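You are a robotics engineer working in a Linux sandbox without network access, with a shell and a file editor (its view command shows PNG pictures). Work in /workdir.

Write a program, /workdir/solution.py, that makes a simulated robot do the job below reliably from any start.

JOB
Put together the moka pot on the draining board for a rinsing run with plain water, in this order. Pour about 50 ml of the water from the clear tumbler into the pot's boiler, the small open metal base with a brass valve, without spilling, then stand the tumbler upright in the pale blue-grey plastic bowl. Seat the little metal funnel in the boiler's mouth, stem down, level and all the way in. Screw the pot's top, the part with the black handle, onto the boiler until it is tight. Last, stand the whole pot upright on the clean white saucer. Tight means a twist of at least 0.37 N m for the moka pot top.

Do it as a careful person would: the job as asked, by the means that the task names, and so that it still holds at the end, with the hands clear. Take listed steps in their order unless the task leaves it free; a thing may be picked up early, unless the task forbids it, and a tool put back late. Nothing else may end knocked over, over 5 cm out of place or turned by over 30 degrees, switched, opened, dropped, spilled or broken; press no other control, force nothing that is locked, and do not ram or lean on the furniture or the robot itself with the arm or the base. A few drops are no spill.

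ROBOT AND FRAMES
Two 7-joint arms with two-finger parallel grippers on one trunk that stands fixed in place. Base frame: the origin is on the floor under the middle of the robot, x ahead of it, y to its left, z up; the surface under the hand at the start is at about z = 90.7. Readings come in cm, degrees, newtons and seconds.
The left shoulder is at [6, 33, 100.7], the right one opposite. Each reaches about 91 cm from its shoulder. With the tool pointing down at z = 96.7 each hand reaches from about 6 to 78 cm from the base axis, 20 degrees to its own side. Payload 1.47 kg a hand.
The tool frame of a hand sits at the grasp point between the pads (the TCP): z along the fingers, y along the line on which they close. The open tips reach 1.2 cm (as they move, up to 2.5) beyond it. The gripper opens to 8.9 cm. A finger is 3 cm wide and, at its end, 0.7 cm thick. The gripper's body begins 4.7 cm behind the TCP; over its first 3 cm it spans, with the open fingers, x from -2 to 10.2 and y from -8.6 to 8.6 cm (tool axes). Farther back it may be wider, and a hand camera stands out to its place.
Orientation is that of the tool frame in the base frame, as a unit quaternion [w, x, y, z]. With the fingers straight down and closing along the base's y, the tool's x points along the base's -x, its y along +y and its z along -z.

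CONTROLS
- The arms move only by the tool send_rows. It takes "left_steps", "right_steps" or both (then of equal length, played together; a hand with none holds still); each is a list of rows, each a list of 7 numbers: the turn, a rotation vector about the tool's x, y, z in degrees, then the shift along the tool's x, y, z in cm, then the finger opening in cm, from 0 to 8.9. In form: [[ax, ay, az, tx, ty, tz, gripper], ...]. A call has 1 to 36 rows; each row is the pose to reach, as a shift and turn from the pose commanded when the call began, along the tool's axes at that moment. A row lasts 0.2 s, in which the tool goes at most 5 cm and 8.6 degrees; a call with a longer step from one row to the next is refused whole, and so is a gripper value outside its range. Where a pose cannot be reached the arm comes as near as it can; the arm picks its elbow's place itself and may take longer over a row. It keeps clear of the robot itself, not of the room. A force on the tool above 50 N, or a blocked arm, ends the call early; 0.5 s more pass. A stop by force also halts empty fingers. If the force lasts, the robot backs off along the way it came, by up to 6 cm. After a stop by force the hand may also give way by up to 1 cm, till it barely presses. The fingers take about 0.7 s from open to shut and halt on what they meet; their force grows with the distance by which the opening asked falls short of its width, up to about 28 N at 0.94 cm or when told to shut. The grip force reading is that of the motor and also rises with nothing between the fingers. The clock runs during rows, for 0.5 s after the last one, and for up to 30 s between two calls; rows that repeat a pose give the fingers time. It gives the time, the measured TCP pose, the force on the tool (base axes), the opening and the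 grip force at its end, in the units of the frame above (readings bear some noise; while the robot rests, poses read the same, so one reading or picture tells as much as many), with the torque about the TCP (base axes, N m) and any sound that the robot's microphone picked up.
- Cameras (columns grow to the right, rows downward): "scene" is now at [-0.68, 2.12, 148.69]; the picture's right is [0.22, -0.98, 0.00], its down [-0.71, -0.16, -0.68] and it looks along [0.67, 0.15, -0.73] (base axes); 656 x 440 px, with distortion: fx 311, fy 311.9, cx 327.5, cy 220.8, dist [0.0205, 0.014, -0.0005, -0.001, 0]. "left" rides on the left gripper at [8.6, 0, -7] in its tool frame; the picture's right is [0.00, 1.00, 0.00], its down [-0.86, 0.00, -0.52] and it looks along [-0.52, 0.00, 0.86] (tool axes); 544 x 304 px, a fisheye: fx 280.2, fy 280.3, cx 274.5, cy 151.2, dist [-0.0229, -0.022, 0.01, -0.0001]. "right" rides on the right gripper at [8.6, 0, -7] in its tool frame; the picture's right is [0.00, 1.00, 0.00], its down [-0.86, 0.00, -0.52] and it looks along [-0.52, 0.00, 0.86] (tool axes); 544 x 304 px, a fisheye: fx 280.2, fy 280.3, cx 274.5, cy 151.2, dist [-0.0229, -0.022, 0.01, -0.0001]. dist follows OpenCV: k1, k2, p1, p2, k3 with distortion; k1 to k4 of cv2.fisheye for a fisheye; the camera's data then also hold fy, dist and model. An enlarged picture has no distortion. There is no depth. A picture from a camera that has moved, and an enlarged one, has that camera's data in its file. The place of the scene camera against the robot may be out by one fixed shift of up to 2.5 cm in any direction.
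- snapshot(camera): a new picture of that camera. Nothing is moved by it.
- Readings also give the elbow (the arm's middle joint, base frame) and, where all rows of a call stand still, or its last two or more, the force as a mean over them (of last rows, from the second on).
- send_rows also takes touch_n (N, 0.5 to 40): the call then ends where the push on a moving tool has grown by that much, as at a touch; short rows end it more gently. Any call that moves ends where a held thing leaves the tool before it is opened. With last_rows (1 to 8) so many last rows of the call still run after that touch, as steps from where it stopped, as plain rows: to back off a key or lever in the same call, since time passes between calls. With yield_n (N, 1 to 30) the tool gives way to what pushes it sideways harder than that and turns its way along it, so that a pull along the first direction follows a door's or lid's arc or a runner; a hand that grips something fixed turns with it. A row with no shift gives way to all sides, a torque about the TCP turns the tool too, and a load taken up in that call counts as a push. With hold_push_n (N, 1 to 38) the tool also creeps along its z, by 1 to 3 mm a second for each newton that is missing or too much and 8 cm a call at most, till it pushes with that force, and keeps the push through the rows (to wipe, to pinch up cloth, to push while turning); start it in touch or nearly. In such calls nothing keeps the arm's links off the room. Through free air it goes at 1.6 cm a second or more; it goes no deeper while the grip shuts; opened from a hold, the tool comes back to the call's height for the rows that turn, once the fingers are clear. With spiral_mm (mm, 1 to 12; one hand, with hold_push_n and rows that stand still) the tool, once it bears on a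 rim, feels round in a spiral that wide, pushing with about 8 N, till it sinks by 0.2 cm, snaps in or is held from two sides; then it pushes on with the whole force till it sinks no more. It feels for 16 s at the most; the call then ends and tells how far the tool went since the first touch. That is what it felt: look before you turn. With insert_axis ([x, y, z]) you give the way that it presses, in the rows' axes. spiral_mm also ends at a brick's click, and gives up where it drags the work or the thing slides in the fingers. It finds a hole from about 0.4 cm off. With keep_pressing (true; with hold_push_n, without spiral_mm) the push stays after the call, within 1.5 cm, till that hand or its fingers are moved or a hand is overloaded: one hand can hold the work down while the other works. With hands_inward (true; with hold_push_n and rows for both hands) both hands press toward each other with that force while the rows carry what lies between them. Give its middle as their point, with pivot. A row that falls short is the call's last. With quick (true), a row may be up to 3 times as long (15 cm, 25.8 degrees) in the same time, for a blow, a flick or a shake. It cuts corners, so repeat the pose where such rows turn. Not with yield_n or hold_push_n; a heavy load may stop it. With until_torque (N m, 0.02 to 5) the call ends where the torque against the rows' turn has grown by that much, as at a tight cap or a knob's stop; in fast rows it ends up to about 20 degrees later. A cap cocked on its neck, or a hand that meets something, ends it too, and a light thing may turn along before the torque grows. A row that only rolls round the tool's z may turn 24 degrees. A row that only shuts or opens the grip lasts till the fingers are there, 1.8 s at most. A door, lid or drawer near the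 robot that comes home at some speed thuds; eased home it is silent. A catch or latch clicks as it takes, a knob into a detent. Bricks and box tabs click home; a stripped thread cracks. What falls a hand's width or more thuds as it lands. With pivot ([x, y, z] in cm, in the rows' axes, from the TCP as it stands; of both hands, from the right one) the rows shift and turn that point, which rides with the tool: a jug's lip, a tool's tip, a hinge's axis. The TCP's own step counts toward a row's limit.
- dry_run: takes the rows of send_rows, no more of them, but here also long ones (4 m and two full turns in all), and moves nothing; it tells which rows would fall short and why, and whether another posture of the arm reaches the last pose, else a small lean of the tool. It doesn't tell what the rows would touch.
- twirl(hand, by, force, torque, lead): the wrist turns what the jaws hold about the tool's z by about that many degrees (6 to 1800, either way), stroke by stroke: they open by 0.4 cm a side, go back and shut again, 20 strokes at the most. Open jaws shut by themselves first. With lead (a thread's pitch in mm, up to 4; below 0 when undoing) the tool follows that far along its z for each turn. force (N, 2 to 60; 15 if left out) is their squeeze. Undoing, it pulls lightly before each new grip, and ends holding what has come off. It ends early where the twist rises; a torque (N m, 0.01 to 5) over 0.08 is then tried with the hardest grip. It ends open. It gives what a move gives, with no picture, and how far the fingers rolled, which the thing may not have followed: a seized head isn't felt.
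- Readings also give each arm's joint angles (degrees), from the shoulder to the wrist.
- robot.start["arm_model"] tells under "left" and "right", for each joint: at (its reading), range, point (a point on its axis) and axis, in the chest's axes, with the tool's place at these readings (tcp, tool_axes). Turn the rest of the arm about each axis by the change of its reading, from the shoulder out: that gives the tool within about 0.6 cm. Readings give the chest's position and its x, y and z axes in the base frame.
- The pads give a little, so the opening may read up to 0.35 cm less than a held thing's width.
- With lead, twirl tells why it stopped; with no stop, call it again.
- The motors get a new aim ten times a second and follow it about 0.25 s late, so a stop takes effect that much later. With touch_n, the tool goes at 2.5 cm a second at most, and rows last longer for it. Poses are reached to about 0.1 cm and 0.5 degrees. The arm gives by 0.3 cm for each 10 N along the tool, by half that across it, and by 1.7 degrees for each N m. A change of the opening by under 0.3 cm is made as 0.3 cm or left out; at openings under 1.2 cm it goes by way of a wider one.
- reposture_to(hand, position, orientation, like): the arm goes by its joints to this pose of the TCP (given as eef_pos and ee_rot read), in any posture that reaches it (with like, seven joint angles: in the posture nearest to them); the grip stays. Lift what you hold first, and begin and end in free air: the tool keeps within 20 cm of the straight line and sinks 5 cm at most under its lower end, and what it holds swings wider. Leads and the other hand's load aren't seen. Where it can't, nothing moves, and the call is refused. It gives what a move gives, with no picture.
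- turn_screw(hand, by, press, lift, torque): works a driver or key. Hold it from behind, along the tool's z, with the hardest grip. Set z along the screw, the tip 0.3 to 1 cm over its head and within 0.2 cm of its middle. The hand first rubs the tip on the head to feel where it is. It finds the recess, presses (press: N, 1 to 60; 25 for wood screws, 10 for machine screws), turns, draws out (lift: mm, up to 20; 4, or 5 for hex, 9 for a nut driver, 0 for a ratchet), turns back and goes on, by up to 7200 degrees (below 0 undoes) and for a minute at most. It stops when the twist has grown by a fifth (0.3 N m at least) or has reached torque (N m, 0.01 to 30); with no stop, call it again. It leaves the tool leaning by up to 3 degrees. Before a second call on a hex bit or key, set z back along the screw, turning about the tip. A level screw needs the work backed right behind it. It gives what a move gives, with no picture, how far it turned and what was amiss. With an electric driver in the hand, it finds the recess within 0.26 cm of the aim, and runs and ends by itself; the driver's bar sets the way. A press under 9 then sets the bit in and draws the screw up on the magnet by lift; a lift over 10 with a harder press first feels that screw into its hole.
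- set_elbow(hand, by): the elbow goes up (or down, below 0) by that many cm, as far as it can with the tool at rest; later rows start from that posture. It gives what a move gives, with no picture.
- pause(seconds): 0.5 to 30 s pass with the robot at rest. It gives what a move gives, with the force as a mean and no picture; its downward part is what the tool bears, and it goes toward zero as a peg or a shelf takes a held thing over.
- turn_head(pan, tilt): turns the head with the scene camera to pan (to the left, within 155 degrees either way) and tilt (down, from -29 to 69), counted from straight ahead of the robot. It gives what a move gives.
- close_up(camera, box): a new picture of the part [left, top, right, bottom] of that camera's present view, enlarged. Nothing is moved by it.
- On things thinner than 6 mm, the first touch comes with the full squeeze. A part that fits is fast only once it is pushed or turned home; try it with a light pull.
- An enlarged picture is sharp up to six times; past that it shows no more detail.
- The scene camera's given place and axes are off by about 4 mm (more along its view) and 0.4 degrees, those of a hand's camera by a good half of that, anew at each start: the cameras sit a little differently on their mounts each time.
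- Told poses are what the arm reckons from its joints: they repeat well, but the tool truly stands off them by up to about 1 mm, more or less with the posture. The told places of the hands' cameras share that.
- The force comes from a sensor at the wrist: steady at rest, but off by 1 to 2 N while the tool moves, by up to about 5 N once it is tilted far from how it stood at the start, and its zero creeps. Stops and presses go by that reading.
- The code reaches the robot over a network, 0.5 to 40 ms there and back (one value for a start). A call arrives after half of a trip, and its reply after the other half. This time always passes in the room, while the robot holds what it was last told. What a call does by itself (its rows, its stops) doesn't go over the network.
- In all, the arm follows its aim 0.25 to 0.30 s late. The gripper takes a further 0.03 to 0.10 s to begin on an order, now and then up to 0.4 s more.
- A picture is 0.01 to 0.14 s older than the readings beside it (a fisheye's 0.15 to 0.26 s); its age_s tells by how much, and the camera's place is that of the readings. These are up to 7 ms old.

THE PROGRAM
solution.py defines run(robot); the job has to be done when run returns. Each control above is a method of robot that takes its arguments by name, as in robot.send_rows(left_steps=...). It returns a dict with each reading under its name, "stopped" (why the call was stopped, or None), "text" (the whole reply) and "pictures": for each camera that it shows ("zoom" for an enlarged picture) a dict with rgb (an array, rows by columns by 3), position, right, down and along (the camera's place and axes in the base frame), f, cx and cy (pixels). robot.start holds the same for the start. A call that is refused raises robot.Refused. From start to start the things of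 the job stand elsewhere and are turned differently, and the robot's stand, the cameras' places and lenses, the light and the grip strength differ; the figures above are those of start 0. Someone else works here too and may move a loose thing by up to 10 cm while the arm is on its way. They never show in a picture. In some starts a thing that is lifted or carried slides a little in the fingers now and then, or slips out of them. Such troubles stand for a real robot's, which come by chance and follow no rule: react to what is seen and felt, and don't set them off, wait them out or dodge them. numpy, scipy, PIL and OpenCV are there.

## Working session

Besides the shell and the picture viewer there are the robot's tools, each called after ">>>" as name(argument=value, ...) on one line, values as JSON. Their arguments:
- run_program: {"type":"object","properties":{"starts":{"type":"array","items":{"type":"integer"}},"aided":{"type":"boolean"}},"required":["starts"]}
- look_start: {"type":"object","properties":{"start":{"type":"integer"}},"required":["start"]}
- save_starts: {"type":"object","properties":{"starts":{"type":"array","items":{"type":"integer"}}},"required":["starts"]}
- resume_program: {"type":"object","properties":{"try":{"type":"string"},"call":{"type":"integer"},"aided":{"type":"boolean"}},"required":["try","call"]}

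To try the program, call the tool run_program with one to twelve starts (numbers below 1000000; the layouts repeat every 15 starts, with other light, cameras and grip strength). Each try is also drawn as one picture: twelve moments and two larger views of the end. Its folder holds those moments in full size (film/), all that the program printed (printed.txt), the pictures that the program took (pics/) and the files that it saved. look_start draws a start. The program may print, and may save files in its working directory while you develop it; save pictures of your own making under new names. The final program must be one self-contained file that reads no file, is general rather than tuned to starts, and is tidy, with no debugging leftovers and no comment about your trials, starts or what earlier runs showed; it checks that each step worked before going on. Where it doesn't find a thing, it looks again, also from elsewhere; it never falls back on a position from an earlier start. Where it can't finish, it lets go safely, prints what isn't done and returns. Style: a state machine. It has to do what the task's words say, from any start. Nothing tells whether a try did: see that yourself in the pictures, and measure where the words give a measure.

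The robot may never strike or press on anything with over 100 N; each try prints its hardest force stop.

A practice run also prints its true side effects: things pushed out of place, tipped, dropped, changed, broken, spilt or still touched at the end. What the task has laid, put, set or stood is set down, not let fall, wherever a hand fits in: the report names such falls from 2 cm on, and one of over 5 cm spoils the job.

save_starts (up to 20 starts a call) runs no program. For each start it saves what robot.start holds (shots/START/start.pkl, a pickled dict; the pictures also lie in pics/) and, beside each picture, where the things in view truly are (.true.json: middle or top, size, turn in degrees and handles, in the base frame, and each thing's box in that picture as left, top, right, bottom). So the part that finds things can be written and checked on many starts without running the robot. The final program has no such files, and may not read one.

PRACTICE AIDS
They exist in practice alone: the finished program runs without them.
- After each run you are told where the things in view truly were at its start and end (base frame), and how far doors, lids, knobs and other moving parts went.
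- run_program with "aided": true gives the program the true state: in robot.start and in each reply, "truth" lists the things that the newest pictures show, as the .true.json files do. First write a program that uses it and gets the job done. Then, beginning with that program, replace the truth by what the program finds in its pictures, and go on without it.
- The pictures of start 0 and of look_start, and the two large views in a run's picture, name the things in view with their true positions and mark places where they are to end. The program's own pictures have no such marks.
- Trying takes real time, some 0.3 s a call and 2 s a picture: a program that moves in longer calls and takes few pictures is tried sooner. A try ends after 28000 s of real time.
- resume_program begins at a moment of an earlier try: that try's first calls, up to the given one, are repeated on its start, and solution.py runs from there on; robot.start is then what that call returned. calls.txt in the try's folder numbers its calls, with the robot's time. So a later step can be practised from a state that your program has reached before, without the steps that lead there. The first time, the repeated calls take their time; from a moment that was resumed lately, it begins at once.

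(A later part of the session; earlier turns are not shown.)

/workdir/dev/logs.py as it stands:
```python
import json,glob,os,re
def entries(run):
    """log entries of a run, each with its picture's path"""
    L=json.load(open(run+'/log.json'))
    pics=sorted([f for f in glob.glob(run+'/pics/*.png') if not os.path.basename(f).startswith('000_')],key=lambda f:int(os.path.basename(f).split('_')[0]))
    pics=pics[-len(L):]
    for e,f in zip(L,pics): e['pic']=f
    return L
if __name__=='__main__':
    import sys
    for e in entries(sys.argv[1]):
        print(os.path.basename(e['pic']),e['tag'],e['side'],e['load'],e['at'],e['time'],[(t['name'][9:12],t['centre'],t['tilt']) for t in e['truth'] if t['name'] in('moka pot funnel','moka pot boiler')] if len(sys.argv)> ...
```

```bash
cd /workdir; ls dev dev/src; wc -l dev/src/*; cat /tmp/t4.py; cat dev/vt.py
```

```text
dev:
base.py
e1.py
e10.py
e2.py
e3.py
e4.py
e5.py
e6.py
e7.py
e8.py
e9.py
lay.py
logs.py
mk.sh
mont.py
plan.py
r1.py
r2.py
src
u.py
unwrap.py
vt.py

dev/src:
10_motion.py
20_vision.py
30_water.py
40_job.py
90_aided.py
95_run.py
  295 dev/src/10_motion.py
  205 dev/src/20_vision.py
   51 dev/src/30_water.py
  551 dev/src/40_job.py
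   79 dev/src/90_aided.py
    4 dev/src/95_run.py
 1185 total
exec(open('/workdir/dev/vt.py').read())
from multiprocessing import Pool
import collections
def one(run):
    out=[]; rng=np.random.default_rng(1)
    for e in entries(run):
        if not e['tag'].startswith('zoom ') or not e['truth']: continue
        n=e['tag'][5:]; T=true_thing(e['truth'],n)
        if T is None or (len(sys.argv)>1 and n not in sys.argv[1:]): continue
        pic=Picture(load(e['pic'])); cell=.08; low=T.foot[:2]-2+rng.uniform(-1,1,2)
        s,p=peaks(likeness([pic],SIGNS[n],low,low+4,BOARD,cell),low,cell,1)[0]
        foot=np.array([*p,BOARD]); h=handle_heading([pic],foot) if n=='top' else 0
        f,ax,q=narrow_down(pic,OUTLINE[n],foot,spin(h*UP),[.3,.3,.3,.01,.01,5 if n=='top' else .01])
        R=Rotation.from_quat(np.roll(e['rot'],-1)).as_matrix()
        out.append(dict(n=n,far=np.linalg.norm(pic.eye-T.foot)>35,s=s,q=q,err=f-T.foot,tool=R.T@(f-T.foot),h=(h,bearing(ax[:,0]),T.handle),pic=e['pic'],side=e['side']))
    return out
with Pool(2) as pool: R=sum(pool.map(one,['runs/015_start0','runs/019_start0']+sorted(glob.glob('runs/02[01]_*'))),[])
import pickle; pickle.dump(R,open('/tmp/R.pkl','wb'))
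for n in SIGNS:
    for far in (1,0):
        X=[r for r in R if r['n']==n and r['far']==far]
        if not X: continue
        E=np.array([r['err'] for r in X]); pc=lambda k:np.percentile([r[k] for r in X],[0,10,50])
        print(n,'far' if far else 'near',len(X),'s',pc('s'),'q',pc('q'),'med',np.median(E,0),'mad',1.5*np.median(abs(E-np.median(E,0)),0),'big',(np.linalg.norm(E[:,:2],axis=1)>.7).sum())
        if n=='top': print('   ',np.round([wrap(r['h'][0]-r['h'][2]) for r in X]).astype(int), np.round([wrap(r['h'][1]-r['h'][2]) for r in X]).astype(int))
import sys,json,glob,os,time
sys.path.insert(0,'/workdir/dev')
from logs import entries
from PIL import Image
src=''.join(open('/workdir/dev/src/'+f).read() for f in ('10_motion.py','20_vision.py','30_water.py'))
src+=open('/workdir/dev/src/90_aided.py').read().split('class Eyes')[0]
exec(src)
def load(f):
    p=json.load(open(f.replace('.png','.json'))); p['rgb']=np.array(Image.open(f).convert('RGB')); return p
def draw(pic,rings,foot,axes,img=None,col=(0,255,0)):
    if img is None: img=np.ascontiguousarray(np.clip(pic.rgb-8,0,255).astype(np.uint8))
    for r in rings:
        for u,v in pic.pixels(foot+r.points(60)[0]@axes.T):
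            if abs(u)<2000 and abs(v)<2000: cv2.circle(img,(int(round(u)),int(round(v))),1,col,-1)
    return img
np.set_printoptions(precision=2,suppress=True,linewidth=200)
```

```bash
cd /workdir; cat dev/src/20_vision.py
```

```text
# ---------------------------------------------------------------- pictures

class Picture:
    """A picture of a hand's camera, plain (a fisheye) or enlarged, with that camera's place put right by shift."""

    def __init__(self, data, shift=np.zeros(3)):
        u, _, vt = np.linalg.svd(np.array([data['right'], data['down'], data['along']], float))
        self.axes, self.eye = u @ vt, np.array(data['position'], float) + shift
        self.focal = np.array([data['f'], data.get('fy') or data['f']])
        self.middle = np.array([data['cx'], data['cy']])
        self.bend = data['dist'] if data.get('model') == 'fisheye' else None
        self.rgb = cv2.GaussianBlur(np.asarray(data['rgb'], np.float32), (0, 0), 1.0 if self.bend is None else 0.6) + 8.0

    def pixels(self, points):
        seen = (points - self.eye) @ self.axes.T
        if self.bend is None:
            return self.middle + self.focal * seen[..., :2] / np.maximum(seen[..., 2:], 1e-6)
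        off_axis = np.linalg.norm(seen[..., :2], axis=-1, keepdims=True) + 1e-9
        angle = np.arctan2(off_axis, seen[..., 2:])
        bent = angle * np.polyval([*self.bend[::-1], 1.0], np.minimum(angle, 1.2) ** 2)
        return self.middle + self.focal * seen[..., :2] * bent / off_axis

    def colours(self, points, blur=0.0):
        """The colours at an array of points with two index axes, blurred over so many cm; nan outside the picture."""
        rgb = self.rgb
        if blur:
            distance = np.linalg.norm(points.mean(axis=(0, 1)) - self.eye)
            rgb = cv2.GaussianBlur(rgb, (0, 0), max(0.3, blur * self.focal[0] / distance))
        return cv2.remap(rgb, self.pixels(points).astype(np.float32), None, cv2.INTER_LINEAR,
                         borderValue=(math.nan,) * 3)


def plan(pictures, corner, cell, shape, z):
    """The level plane at height z as seen from straight above: rows go along x, columns along y."""
    points = np.full((*shape, 3), z, np.float32)
    points[..., :2] = corner + cell * np.indices(shape).transpose(1, 2, 0)
    rgb = pictures[0].colours(points, 0.4 * cell)
    for picture in pictures[1:]:
        rgb = np.where(np.isnan(rgb), picture.colours(points, 0.4 * cell), rgb)
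    return rgb


def brightness(rgb):
    return np.log(rgb.mean(axis=-1))


def blueness(rgb):
    return np.log(rgb[..., 2] / rgb[..., 0])


@dataclass(frozen=True)
class Ring:
    """A level ring of a thing and what shows there.

    Edges: 'rise' and 'fall' get brighter or darker outward, 'edge' does either.
    Tones, against the board: 'dark', 'blue', 'cool' (a little blue) and 'warm'.
    facing bounds the cosine between a point's outward direction and the way to the camera.
    """
    shows: str
    radius: float
    height: float
    weight: float = 1.0
    facing: tuple = (-1.0, 1.0)
    corners: int = 0

    def points(self, count):
        """Points round the ring over the thing's foot, and the outward normal at each."""
        angles = (np.arange(count) + 0.5) * 2 * math.pi / count
        across, radii = angles, np.full(count, self.radius)
        if self.corners:
            sector = 2 * math.pi / self.corners
            across = (angles // sector + 0.5) * sector
            radii = radii * math.cos(sector / 2) / np.cos(angles - across)
        points = np.column_stack([radii * np.cos(angles), radii * np.sin(angles), np.full(count, self.height)])
        return points, np.column_stack([np.cos(across), np.sin(across), np.zeros(count)])


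# What gives each thing away in a wide search.
SIGNS = {
    'tumbler': [Ring('fall', 3.66, 9.2), Ring('rise', 4.03, 9.2)],
    'bowl': [Ring('edge', 7.4, 7.55), Ring('blue', 6.6, 7.55), Ring('blue', 3.5, 7.55, 0.5)],
    'boiler': [Ring('rise', 2.48, 5.5), Ring('dark', 1.7, 5.5), Ring('edge', 3.4, 0.2), Ring('warm', 2.9, 2.5)],
    'funnel': [Ring('rise', 2.35, 5.1, 1.5), Ring('dark', 1.5, 5.1, 0.5)],
    'top': [Ring('edge', 3.56, 7.0), Ring('rise', 0.95, 10.0, 0.7), Ring('dark', 0.5, 10.0, 0.7)],
    'saucer': [Ring('edge', 7.5, 1.95), Ring('edge', 3.3, 1.0, 0.5), Ring('cool', 5.5, 1.95, 0.7)],
}

# The sharp edges by which each thing is measured.
OUTLINE = {
    'tumbler': [Ring('rise', 3.96, 9.15, facing=(-1.0, 0.3)), Ring('fall', 3.73, 9.2, facing=(0.3, 1.0))],
    'bowl': [Ring('edge', 7.4, 7.55)],
    'boiler': [Ring('rise', 2.5, 5.5), Ring('edge', 2.24, 5.5)],
    'funnel': [Ring('edge', 2.35, 5.1), Ring('edge', 1.99, 5.1)],
    'top': [Ring('edge', 3.65, 7.05, corners=10)],
    'saucer': [Ring('edge', 7.5, 1.95)],
}


def likeness(pictures, rings, low, high, z, cell):
    """How well the rings show for each place of the foot on a grid from low to high (0 to 1)."""
    size = np.ceil((np.asarray(high) - low) / cell).astype(int) + 1
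    border = math.ceil(max(ring.radius for ring in rings) / cell) + 1
    total = np.zeros(size, np.float32)
    for ring in rings:
        rgb = plan(pictures, np.asarray(low) - border * cell, cell, tuple(size + 2 * border), z + ring.height)
        light, blue = brightness(rgb), blueness(rgb)
        if np.isnan(light).all():
            continue
        if ring.shows in ('rise', 'fall', 'edge'):
            slopes = np.array(np.gradient(cv2.GaussianBlur(light, (0, 0), 0.7))) * 3.0
            if ring.shows == 'edge':
                tints = np.array(np.gradient(cv2.GaussianBlur(blue, (0, 0), 1.0))) * 4.0
                slopes = np.where((tints ** 2).sum(0) > (slopes ** 2).sum(0), tints, slopes)
            slopes = np.nan_to_num(slopes / np.sqrt((slopes ** 2).sum(0) + 0.07 ** 2))
            if ring.shows == 'edge':
                slopes = np.array([slopes[0] ** 2 - slopes[1] ** 2, 2 * slopes[0] * slopes[1]])
        else:
            darker, bluer = np.nanmedian(light) - light, blue - np.nanmedian(blue)
            tone = {'dark': (darker - 0.3) / 0.5, 'blue': (bluer - 0.08) / 0.1, 'warm': (-bluer - 0.02) / 0.1,
                    'cool': np.minimum(bluer / 0.05, (0.2 - bluer) / 0.05)}[ring.shows]
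            tone = np.nan_to_num(np.clip(tone, 0, 1))
        points, normals = ring.points(40)
        for (i, j), (x, y, _) in zip(np.round(points[:, :2] / cell).astype(int) + border, normals):
            window = np.s_[..., i:i + size[0], j:j + size[1]]
            if ring.shows in ('rise', 'fall', 'edge'):
                a, b = {'rise': (x, y), 'fall': (-x, -y), 'edge': (x * x - y * y, 2 * x * y)}[ring.shows]
                total += ring.weight * (a * slopes[0][window] + b * slopes[1][window])
            else:
                total += ring.weight * tone[window]
    return total / (40 * sum(ring.weight for ring in rings))


def peaks(scores, low, cell, count):
    """The best places of a likeness map as (score, [x, y]), no two within 2 cm."""
    scores, found, gap = scores.copy(), [], round(2.0 / cell)
    for _ in range(count):
        i, j = np.unravel_index(scores.argmax(), scores.shape)
        found.append((float(scores[i, j]), np.asarray(low) + cell * np.array([i, j])))
        scores[max(0, i - gap):i + gap + 1, max(0, j - gap):j + gap + 1] = -1
    return found


def trace(picture, rings, foot, axes, spread, reach=0.12):
    """Fits the rings to the edges near them.

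    spread is how far x, y, z (cm) and the turns about them (degrees) may be off.
    Returns the foot, the axes and the share of the outline that lies on edges.
    """
    pivot = rings[0].height * UP
    parts = [ring.points(120) for ring in rings]
    points, normals = (np.concatenate(part) for part in zip(*parts))
    ring_of = [ring for ring in rings for _ in range(120)]
    toward = (picture.eye - foot) @ axes * [1, 1, 0]
    facing = normals @ toward / np.linalg.norm(toward)
    used = np.array([ring.facing[0] <= cosine <= ring.facing[1] for ring, cosine in zip(ring_of, facing)])
    signs = np.array([{'rise': 1, 'fall': -1, 'edge': 0}[ring.shows] for ring in ring_of])[used, None]
    points, normals = points[used] - pivot, normals[used]
    spread = np.asarray(spread, float)

    def placed(change):
        turned = spin(change[3:] * spread[3:]) @ axes
        return foot + axes @ pivot + change[:3] * spread[:3], turned

    change = np.zeros(6)
    for window in (reach, 0.75 * reach, 0.5 * reach, 0.5 * reach):
        middle, turned = placed(change)
        at, out = middle + points @ turned.T, normals @ turned.T
        offsets = np.linspace(-window, window, 17)
        line = at[:, None] + offsets[:, None] * out[:, None]
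        inner, outer = (picture.colours(line + side * 0.03 * out[:, None]) for side in (-1, 1))
        step = np.nan_to_num(outer - inner)
        strength = np.where(signs == 0, np.sqrt((step ** 2).mean(-1)), signs * step.mean(-1))
        index, best = np.arange(len(at)), strength[:, 1:-1].argmax(1) + 1
        before, peak, after = (strength[index, best + k] for k in (-1, 0, 1))
        contrast = peak / np.nan_to_num((inner + outer).mean(-1)[index, best] / 2, nan=1e3)
        weights = np.clip((contrast - 0.015) / 0.05, 0, 1) * (peak > before) * (peak > after)
        fraction = 0.5 * (before - after) / np.minimum(before - 2 * peak + after, -1e-6) * (weights > 0)
        edges = picture.pixels(at + (offsets[best] + fraction * (offsets[1] - offsets[0]))[:, None] * out)
        along = picture.pixels(at + 0.01 * np.cross(turned[:, 2], out)) - picture.pixels(at)
        across = along[:, ::-1] * [1, -1] / np.linalg.norm(along, axis=1, keepdims=True)
        tolerance = 0.15 * reach * np.linalg.norm(along, axis=1).mean() / 0.01

        def misses(trial):
            middle, turned = placed(trial)
            return ((picture.pixels(middle + points @ turned.T) - edges) * across).sum(1) / tolerance

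        change = least_squares(lambda trial: np.concatenate([weights * misses(trial), 0.5 * trial]),
                               change, loss='cauchy').x
    middle, turned = placed(change)
    return middle - turned @ pivot, turned, float(np.mean((weights > 0.2) * (np.abs(misses(change)) < 1.5)))
def narrow_down(picture, rings, foot, axes, spread):
    """A coarse fit and then a fine one."""
    foot, axes, _ = trace(picture, rings, foot, axes, spread, 0.25)
    return trace(picture, rings, foot, axes, spread, 0.12)


def handle_heading(pictures, foot):
    """The way in which the black handle of the pot's top points."""
    headings = np.arange(0, 360, 3)
    points = np.array([[foot + r * heading(h) + z * UP for h in headings] for r, z in ((4.9, 7.0), (5.5, 6.7), (5.7, 5.5))])
    light = np.nanmean([np.nan_to_num(brightness(picture.colours(points)), nan=5.0) for picture in pictures], axis=(0, 1))
    light = sum(np.roll(light, k) * (4 - abs(k)) for k in range(-3, 4))
    return wrap(float(headings[light.argmin()]))
```

```bash
cd /workdir; cat dev/src/10_motion.py dev/src/30_water.py
```

```text
import math
from dataclasses import dataclass, replace

import cv2
import numpy as np
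from scipy.optimize import brentq, least_squares
from scipy.spatial.transform import Rotation

UP = np.array([0.0, 0.0, 1.0])
BOARD = 90.55
WIDE = 8.9

# Radius and height of the room that each thing takes up.
SIZE = {'tumbler': (3.96, 9.2), 'bowl': (7.4, 7.6), 'boiler': (3.7, 5.5),
        'funnel': (2.35, 5.1), 'top': (4.0, 10.25), 'saucer': (7.5, 2.0), 'pot': (4.0, 14.85)}


class Trouble(Exception):
    """A step did not work out; the state machine decides how to go on."""


# ---------------------------------------------------------------- geometry

def heading(degrees):
    return np.array([math.cos(math.radians(degrees)), math.sin(math.radians(degrees)), 0.0])


def bearing(vector):
    return math.degrees(math.atan2(vector[1], vector[0]))


def wrap(degrees):
    return (degrees + 180.0) % 360.0 - 180.0


def spin(vector_degrees):
    return Rotation.from_rotvec(np.radians(vector_degrees)).as_matrix()


def apart(a, b):
    return math.hypot(a[0] - b[0], a[1] - b[1])


FLIP = np.diag([1.0, -1.0, -1.0])


@dataclass(frozen=True)
class Pose:
    """A tool pose: its x heads to psi, its fingers lean that way by pitch and to the left by side."""
    at: np.ndarray
    psi: float
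    pitch: float = 0.0
    side: float = 0.0

    @classmethod
    def of(cls, at, axes, near):
        _, _, z, w = Rotation.from_matrix(axes @ FLIP).as_quat()
        psi = near + wrap(math.degrees(2 * math.atan2(z, w)) - near)
        swing = Rotation.from_matrix(spin(-psi * UP) @ axes @ FLIP).as_rotvec(degrees=True)
        return cls(np.array(at, float), psi, -swing[1], swing[0])

    @property
    def axes(self):
        return spin(self.psi * UP) @ spin([self.side, -self.pitch, 0.0]) @ FLIP

    def shifted(self, by):
        return replace(self, at=self.at + by)

    def raised_to(self, z):
        return self.shifted(max(0.0, z - self.at[2]) * UP)

    def placing(self, point, where):
        """The pose of this attitude that brings a point of the tool frame to a place."""
        return replace(self, at=where - self.axes @ point)

    def toward(self, other, share):
        return Pose(*(a + (b - a) * share for a, b in zip(vars(self).values(), vars(other).values())))


def steps(start, goals, stride, turn=7.5, eased=False):
    """Poses from start through the goals, at most stride cm and turn degrees apart."""
    poses = []
    for goal in goals:
        angle = math.hypot(goal.psi - start.psi, goal.pitch - start.pitch, goal.side - start.side)
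        count = max(np.linalg.norm(goal.at - start.at) / stride, angle / turn)
        count = max(1, math.ceil(count * (math.pi / 2 if eased else 1)))
        shares = np.arange(1, count + 1) / count
        if eased:
            shares = (1 - np.cos(math.pi * shares)) / 2
        poses += [start.toward(goal, share) for share in shares]
        start = goal
    return poses


@dataclass
class Thing:
    """Where a thing stands: the middle of its foot and, for the pot's top, its handle's heading."""
    name: str
    foot: np.ndarray
    handle: float = None

    def columns(self):
        """Upright cylinders (x, y, radius, top z) that hold the thing."""
        radius, height = SIZE[self.name]
        columns = [(*self.foot[:2], radius, self.foot[2] + height)]
        if self.handle is not None:
            columns.append((*(self.foot + 5.2 * heading(self.handle))[:2], 1.2, self.foot[2] + height - 2.9))
        return columns


@dataclass
class Load:
    """A held thing: its foot and its upward axis in the tool frame, and its handle's heading from the hand's."""
    name: str
    foot: np.ndarray
    axis: np.ndarray
    handle: float = None

    def balls(self):
        radius, height = SIZE[self.name]
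        radius += 2.3 * (self.name in ('top', 'pot'))
        across = np.cross(self.axis, [0.0, 1.0, 0.0])
        ring = [radius * (math.cos(a) * across + math.sin(a) * np.cross(self.axis, across))
                for a in np.linspace(0, 2 * math.pi, 12, endpoint=False)]
        return [(*(self.foot + self.axis * h + r), 0.0) for h in (0, height / 2, height) for r in ring]


def hand_balls(opening):
    """Balls (x, y, z, radius) in the tool frame that hold the hand, its camera and the wrist."""
    balls = [(0.35, 0, -7.1, 2.5), (0, 0, -15, 5.0), (0, 0, -20, 5.0), (-4.2, 0, -9.0, 1.9),
             (-4.2, 0, -10.8, 1.9), (9.05, 0, -8, 2.3), (5.5, 0, -11, 1.8), (-7.6, 0, -24.7, 5.2)]
    for side in (-1, 1):
        finger = side * (opening / 2 + 0.35)
        balls += [(x, finger, z, 0.6) for x in (-1.0, 1.0) for z in (-0.6, 1.3)]
        balls += [(0, side * (opening / 2 + 1.2), -3, 1.5), (0, side * (opening / 4 + 4.6), -6, 1.6),
                  (0.35, side * 3, -7.1, 2.5), (0, side * 2, -10.5, 3.3), (-5.4, side * 5.4, -24.7, 5.2)]
    return balls


def clearance(poses, balls, things):
    """The least gap between balls that ride on the tool through these poses and the things."""
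    columns = np.array([column for thing in things for column in thing.columns()])
    if not len(columns):
        return 99.0
    balls = np.array(balls, float)
    points = np.stack([pose.at + balls[:, :3] @ pose.axes.T for pose in poses])[:, :, None]
    beside = np.linalg.norm(points[..., :2] - columns[:, :2], axis=-1) - columns[:, 2]
    above = points[..., 2] - columns[:, 3]
    gap = np.hypot(np.maximum(beside, 0), np.maximum(above, 0)) + np.minimum(np.maximum(beside, above), 0)
    return float((gap - balls[:, 3, None]).min())


# ---------------------------------------------------------------- arms

class Link:
    """Passes calls to the robot and keeps its newest readings."""

    def __init__(self, robot):
        self.robot = robot
        self.readings = robot.start

    def __call__(self, control, **arguments):
        try:
            reply = getattr(self.robot, control)(**arguments)
        except self.robot.Refused as refusal:
            raise Trouble(f'{control} was refused: {refusal}') from refusal
        if 'left_eef_pos' in reply:
            self.readings = reply
        return reply


class Arm:
    WRIST_BACK, WRIST_OFF = 24.7, 7.6
    LONGEST, SHORTEST = 64.0, 22.0
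    ROLL = 162.0

    def __init__(self, link, side):
        self.link, self.side = link, side
        self.sign = 1 if side == 'left' else -1
        start = link.readings
        self.shoulder = (np.array(start['chest position'])
                         + np.array(start['arm_model'][side]['point'][0]) @ np.array(start['chest axes']))
        self.asked = WIDE
        self.load = None

    def reading(self, name):
        return self.link.readings[f'{self.side}_{name}']

    @property
    def pose(self):
        at, (w, x, y, z) = self.reading('eef_pos'), self.reading('ee_rot')
        near = self.outward(at) + self.sign * self.reading('joint angles')[6]
        return Pose.of(at, Rotation.from_quat([x, y, z, w]).as_matrix(), near)

    def outward(self, at):
        return bearing(np.asarray(at) - self.shoulder)

    def balls(self, opening=None):
        return hand_balls(opening or self.reading('opening')) + (self.load.balls() if self.load else [])

    def stretch(self, pose):
        """How far the wrist has to be from the shoulder."""
        along = pose.axes[:, 2]
        way = pose.at - self.WRIST_BACK * along - self.shoulder
        axial = way @ along
        return math.hypot(axial, np.linalg.norm(way - axial * along) - self.WRIST_OFF)

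    def reaches(self, *poses):
        return all(self.SHORTEST <= self.stretch(pose) <= self.LONGEST
                   and abs(pose.psi - self.outward(pose.at)) <= self.ROLL + 1 for pose in poses)

    def leaned(self, pose):
        """The pose, leaning outward as far as it must to come within reach."""
        axis = np.cross(heading(self.outward(pose.at)), UP)

        def lean(degrees):
            return Pose.of(pose.at, spin(degrees * axis) @ pose.axes, pose.psi)

        if self.stretch(pose) <= self.LONGEST:
            return pose
        if self.stretch(lean(35)) > self.LONGEST:
            return lean(35)
        return lean(brentq(lambda degrees: self.stretch(lean(degrees)) - self.LONGEST, 0, 35, xtol=0.01))

    def rows(self, poses):
        start = self.pose
        back = start.axes.T
        return [[*Rotation.from_matrix(back @ pose.axes).as_rotvec(degrees=True).tolist(),
                 *(back @ (pose.at - start.at)).tolist(), self.asked] for pose in poses]

    def send(self, rows, **options):
        """Plays rows; returns why they were stopped, or None."""
        return self.link('send_rows', **{self.side + '_steps': rows}, **options)['stopped']

    def follow(self, poses, **options):
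        for first in range(0, len(poses), 36):
            stopped = self.send(self.rows(poses[first:first + 36]), **options)
            if stopped:
                return stopped
        return None

    def route(self, goals, stride, eased=False):
        """Steps through the goals that lean where they must and keep within a row's limits."""
        start = self.pose
        turn = 5.0 if eased else 7.5
        return steps(start, [self.leaned(pose) for pose in steps(start, goals, stride, turn, eased)], 4.8, 8.3)

    def move(self, *goals, stride=4.0, eased=False):
        """Goes through free air to the last goal and makes sure that it has arrived."""
        goal = self.leaned(goals[-1])
        stopped = self.follow(self.route(goals, stride, eased))
        for _ in range(2):
            now = self.pose
            off = np.linalg.norm(now.at - goal.at)
            if stopped or off > 3:
                break
            if off < 0.08 and math.hypot(now.psi - goal.psi, now.pitch - goal.pitch, now.side - goal.side) < 0.45:
                return
            stopped = self.follow(steps(now, [goal], 1.0))
        if stopped or np.linalg.norm(self.pose.at - goal.at) > 0.5:
            raise Trouble(f'the {self.side} hand did not get where it was going ({stopped or "out of reach"})')

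    def roll_to(self, psi, turn=20.0):
        """Turns the hand, which points down, about its own axis."""
        by = self.pose.psi - psi
        stopped = self.send([[0, 0, float(roll), 0, 0, 0, self.asked]
                             for roll in np.linspace(0, by, math.ceil(abs(by) / turn) + 2)[1:]])
        if stopped:
            raise Trouble(f'the {self.side} hand could not turn ({stopped})')

    def feel(self, goal, stride, touch):
        """Goes toward the goal till it touches something; returns how far short it stayed."""
        stopped = self.follow(self.route([goal], stride), touch_n=touch)
        return float(np.linalg.norm(self.pose.at - goal.at)) if stopped else 0.0

    def grip(self, opening):
        """Sets the fingers and returns the opening that they came to."""
        self.asked = float(opening)
        self.send([[0, 0, 0, 0, 0, 0, self.asked]] * 3)
        return self.reading('opening')

    def force(self, seconds=0.5):
        """The mean force on the tool, at rest."""
        return np.array(self.link('pause', seconds=seconds)[f'{self.side}_mean force'], float)

    def borne(self):
        return -self.force(1.0)[2]

    def take_up(self, thing):
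        """Notes a thing that stands between the fingers as held."""
        pose = self.pose
        foot = pose.axes.T @ (thing.foot - pose.at)
        foot[1] = 0.0
        handle = None if thing.handle is None else wrap(thing.handle - pose.psi)
        self.load = Load(thing.name, foot, pose.axes.T @ UP, handle)


# ---------------------------------------------------------------- water

FLOOR = 1.2


def bore(height):
    """The tumbler's inner radius at a height above its foot."""
    return 3.27 + 0.05 * height


def volume_at(level):
    heights = np.linspace(FLOOR, level, 20)
    return float(np.mean(math.pi * bore(heights) ** 2) * (level - FLOOR))


def kept_at(tilt):
    """The volume that the tumbler holds below its lip at a tilt."""
    top = SIZE['tumbler'][1]
    heights = np.linspace(FLOOR, top, 200)
    radii = bore(heights)
    chord = np.clip((bore(top) - (top - heights) / math.tan(math.radians(tilt))) / radii, -1, 1)
    return float(np.mean(radii ** 2 * (np.arccos(chord) - chord * np.sqrt(1 - chord ** 2))) * (top - FLOOR))


def tilt_keeping(volume):
    return brentq(lambda tilt: kept_at(tilt) - np.clip(volume, 2, 280), 5, 89)


def water_level(picture, foot, axis):
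    """How high the water stands in the upright tumbler, by its edge as seen through the mouth; None if unseen."""
    rim = foot + SIZE['tumbler'][1] * axis
    heights = np.arange(FLOOR, 8.6, 0.03)
    angles = np.linspace(0, 2 * math.pi, 90, endpoint=False)
    wall = (foot + heights[:, None, None] * axis
            + bore(heights)[:, None, None] * np.column_stack([np.cos(angles), np.sin(angles), 0 * angles]))
    ways = wall - picture.eye
    in_mouth = picture.eye + ways * ((rim[2] - picture.eye[2]) / ways[..., 2:])
    rgb = np.log(picture.colours(wall))
    rgb[np.linalg.norm(in_mouth - rim, axis=-1) > 3.5] = math.nan
    teal = rgb[..., 1] + 0.5 * rgb[..., 2] - 1.75 * rgb[..., 0]
    drops = teal[:-8] - teal[8:]
    scores = [np.median(row[row == row]) if (row == row).sum() > 15 else 0.0 for row in drops]
    level = heights[4 + np.argmax(scores)]
    for _ in range(2):
        ring = Ring('rise', bore(level), level)
        found, _, quality = trace(picture, [ring], foot + level * (axis - UP), np.eye(3),
                                  [0.2, 0.2, 0.3, 0.01, 0.01, 0.01], 0.1)
        level += 0.85 * (found[2] - foot[2])
    return level, max(scores), quality, heights[4 + np.argmax(scores)]
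```

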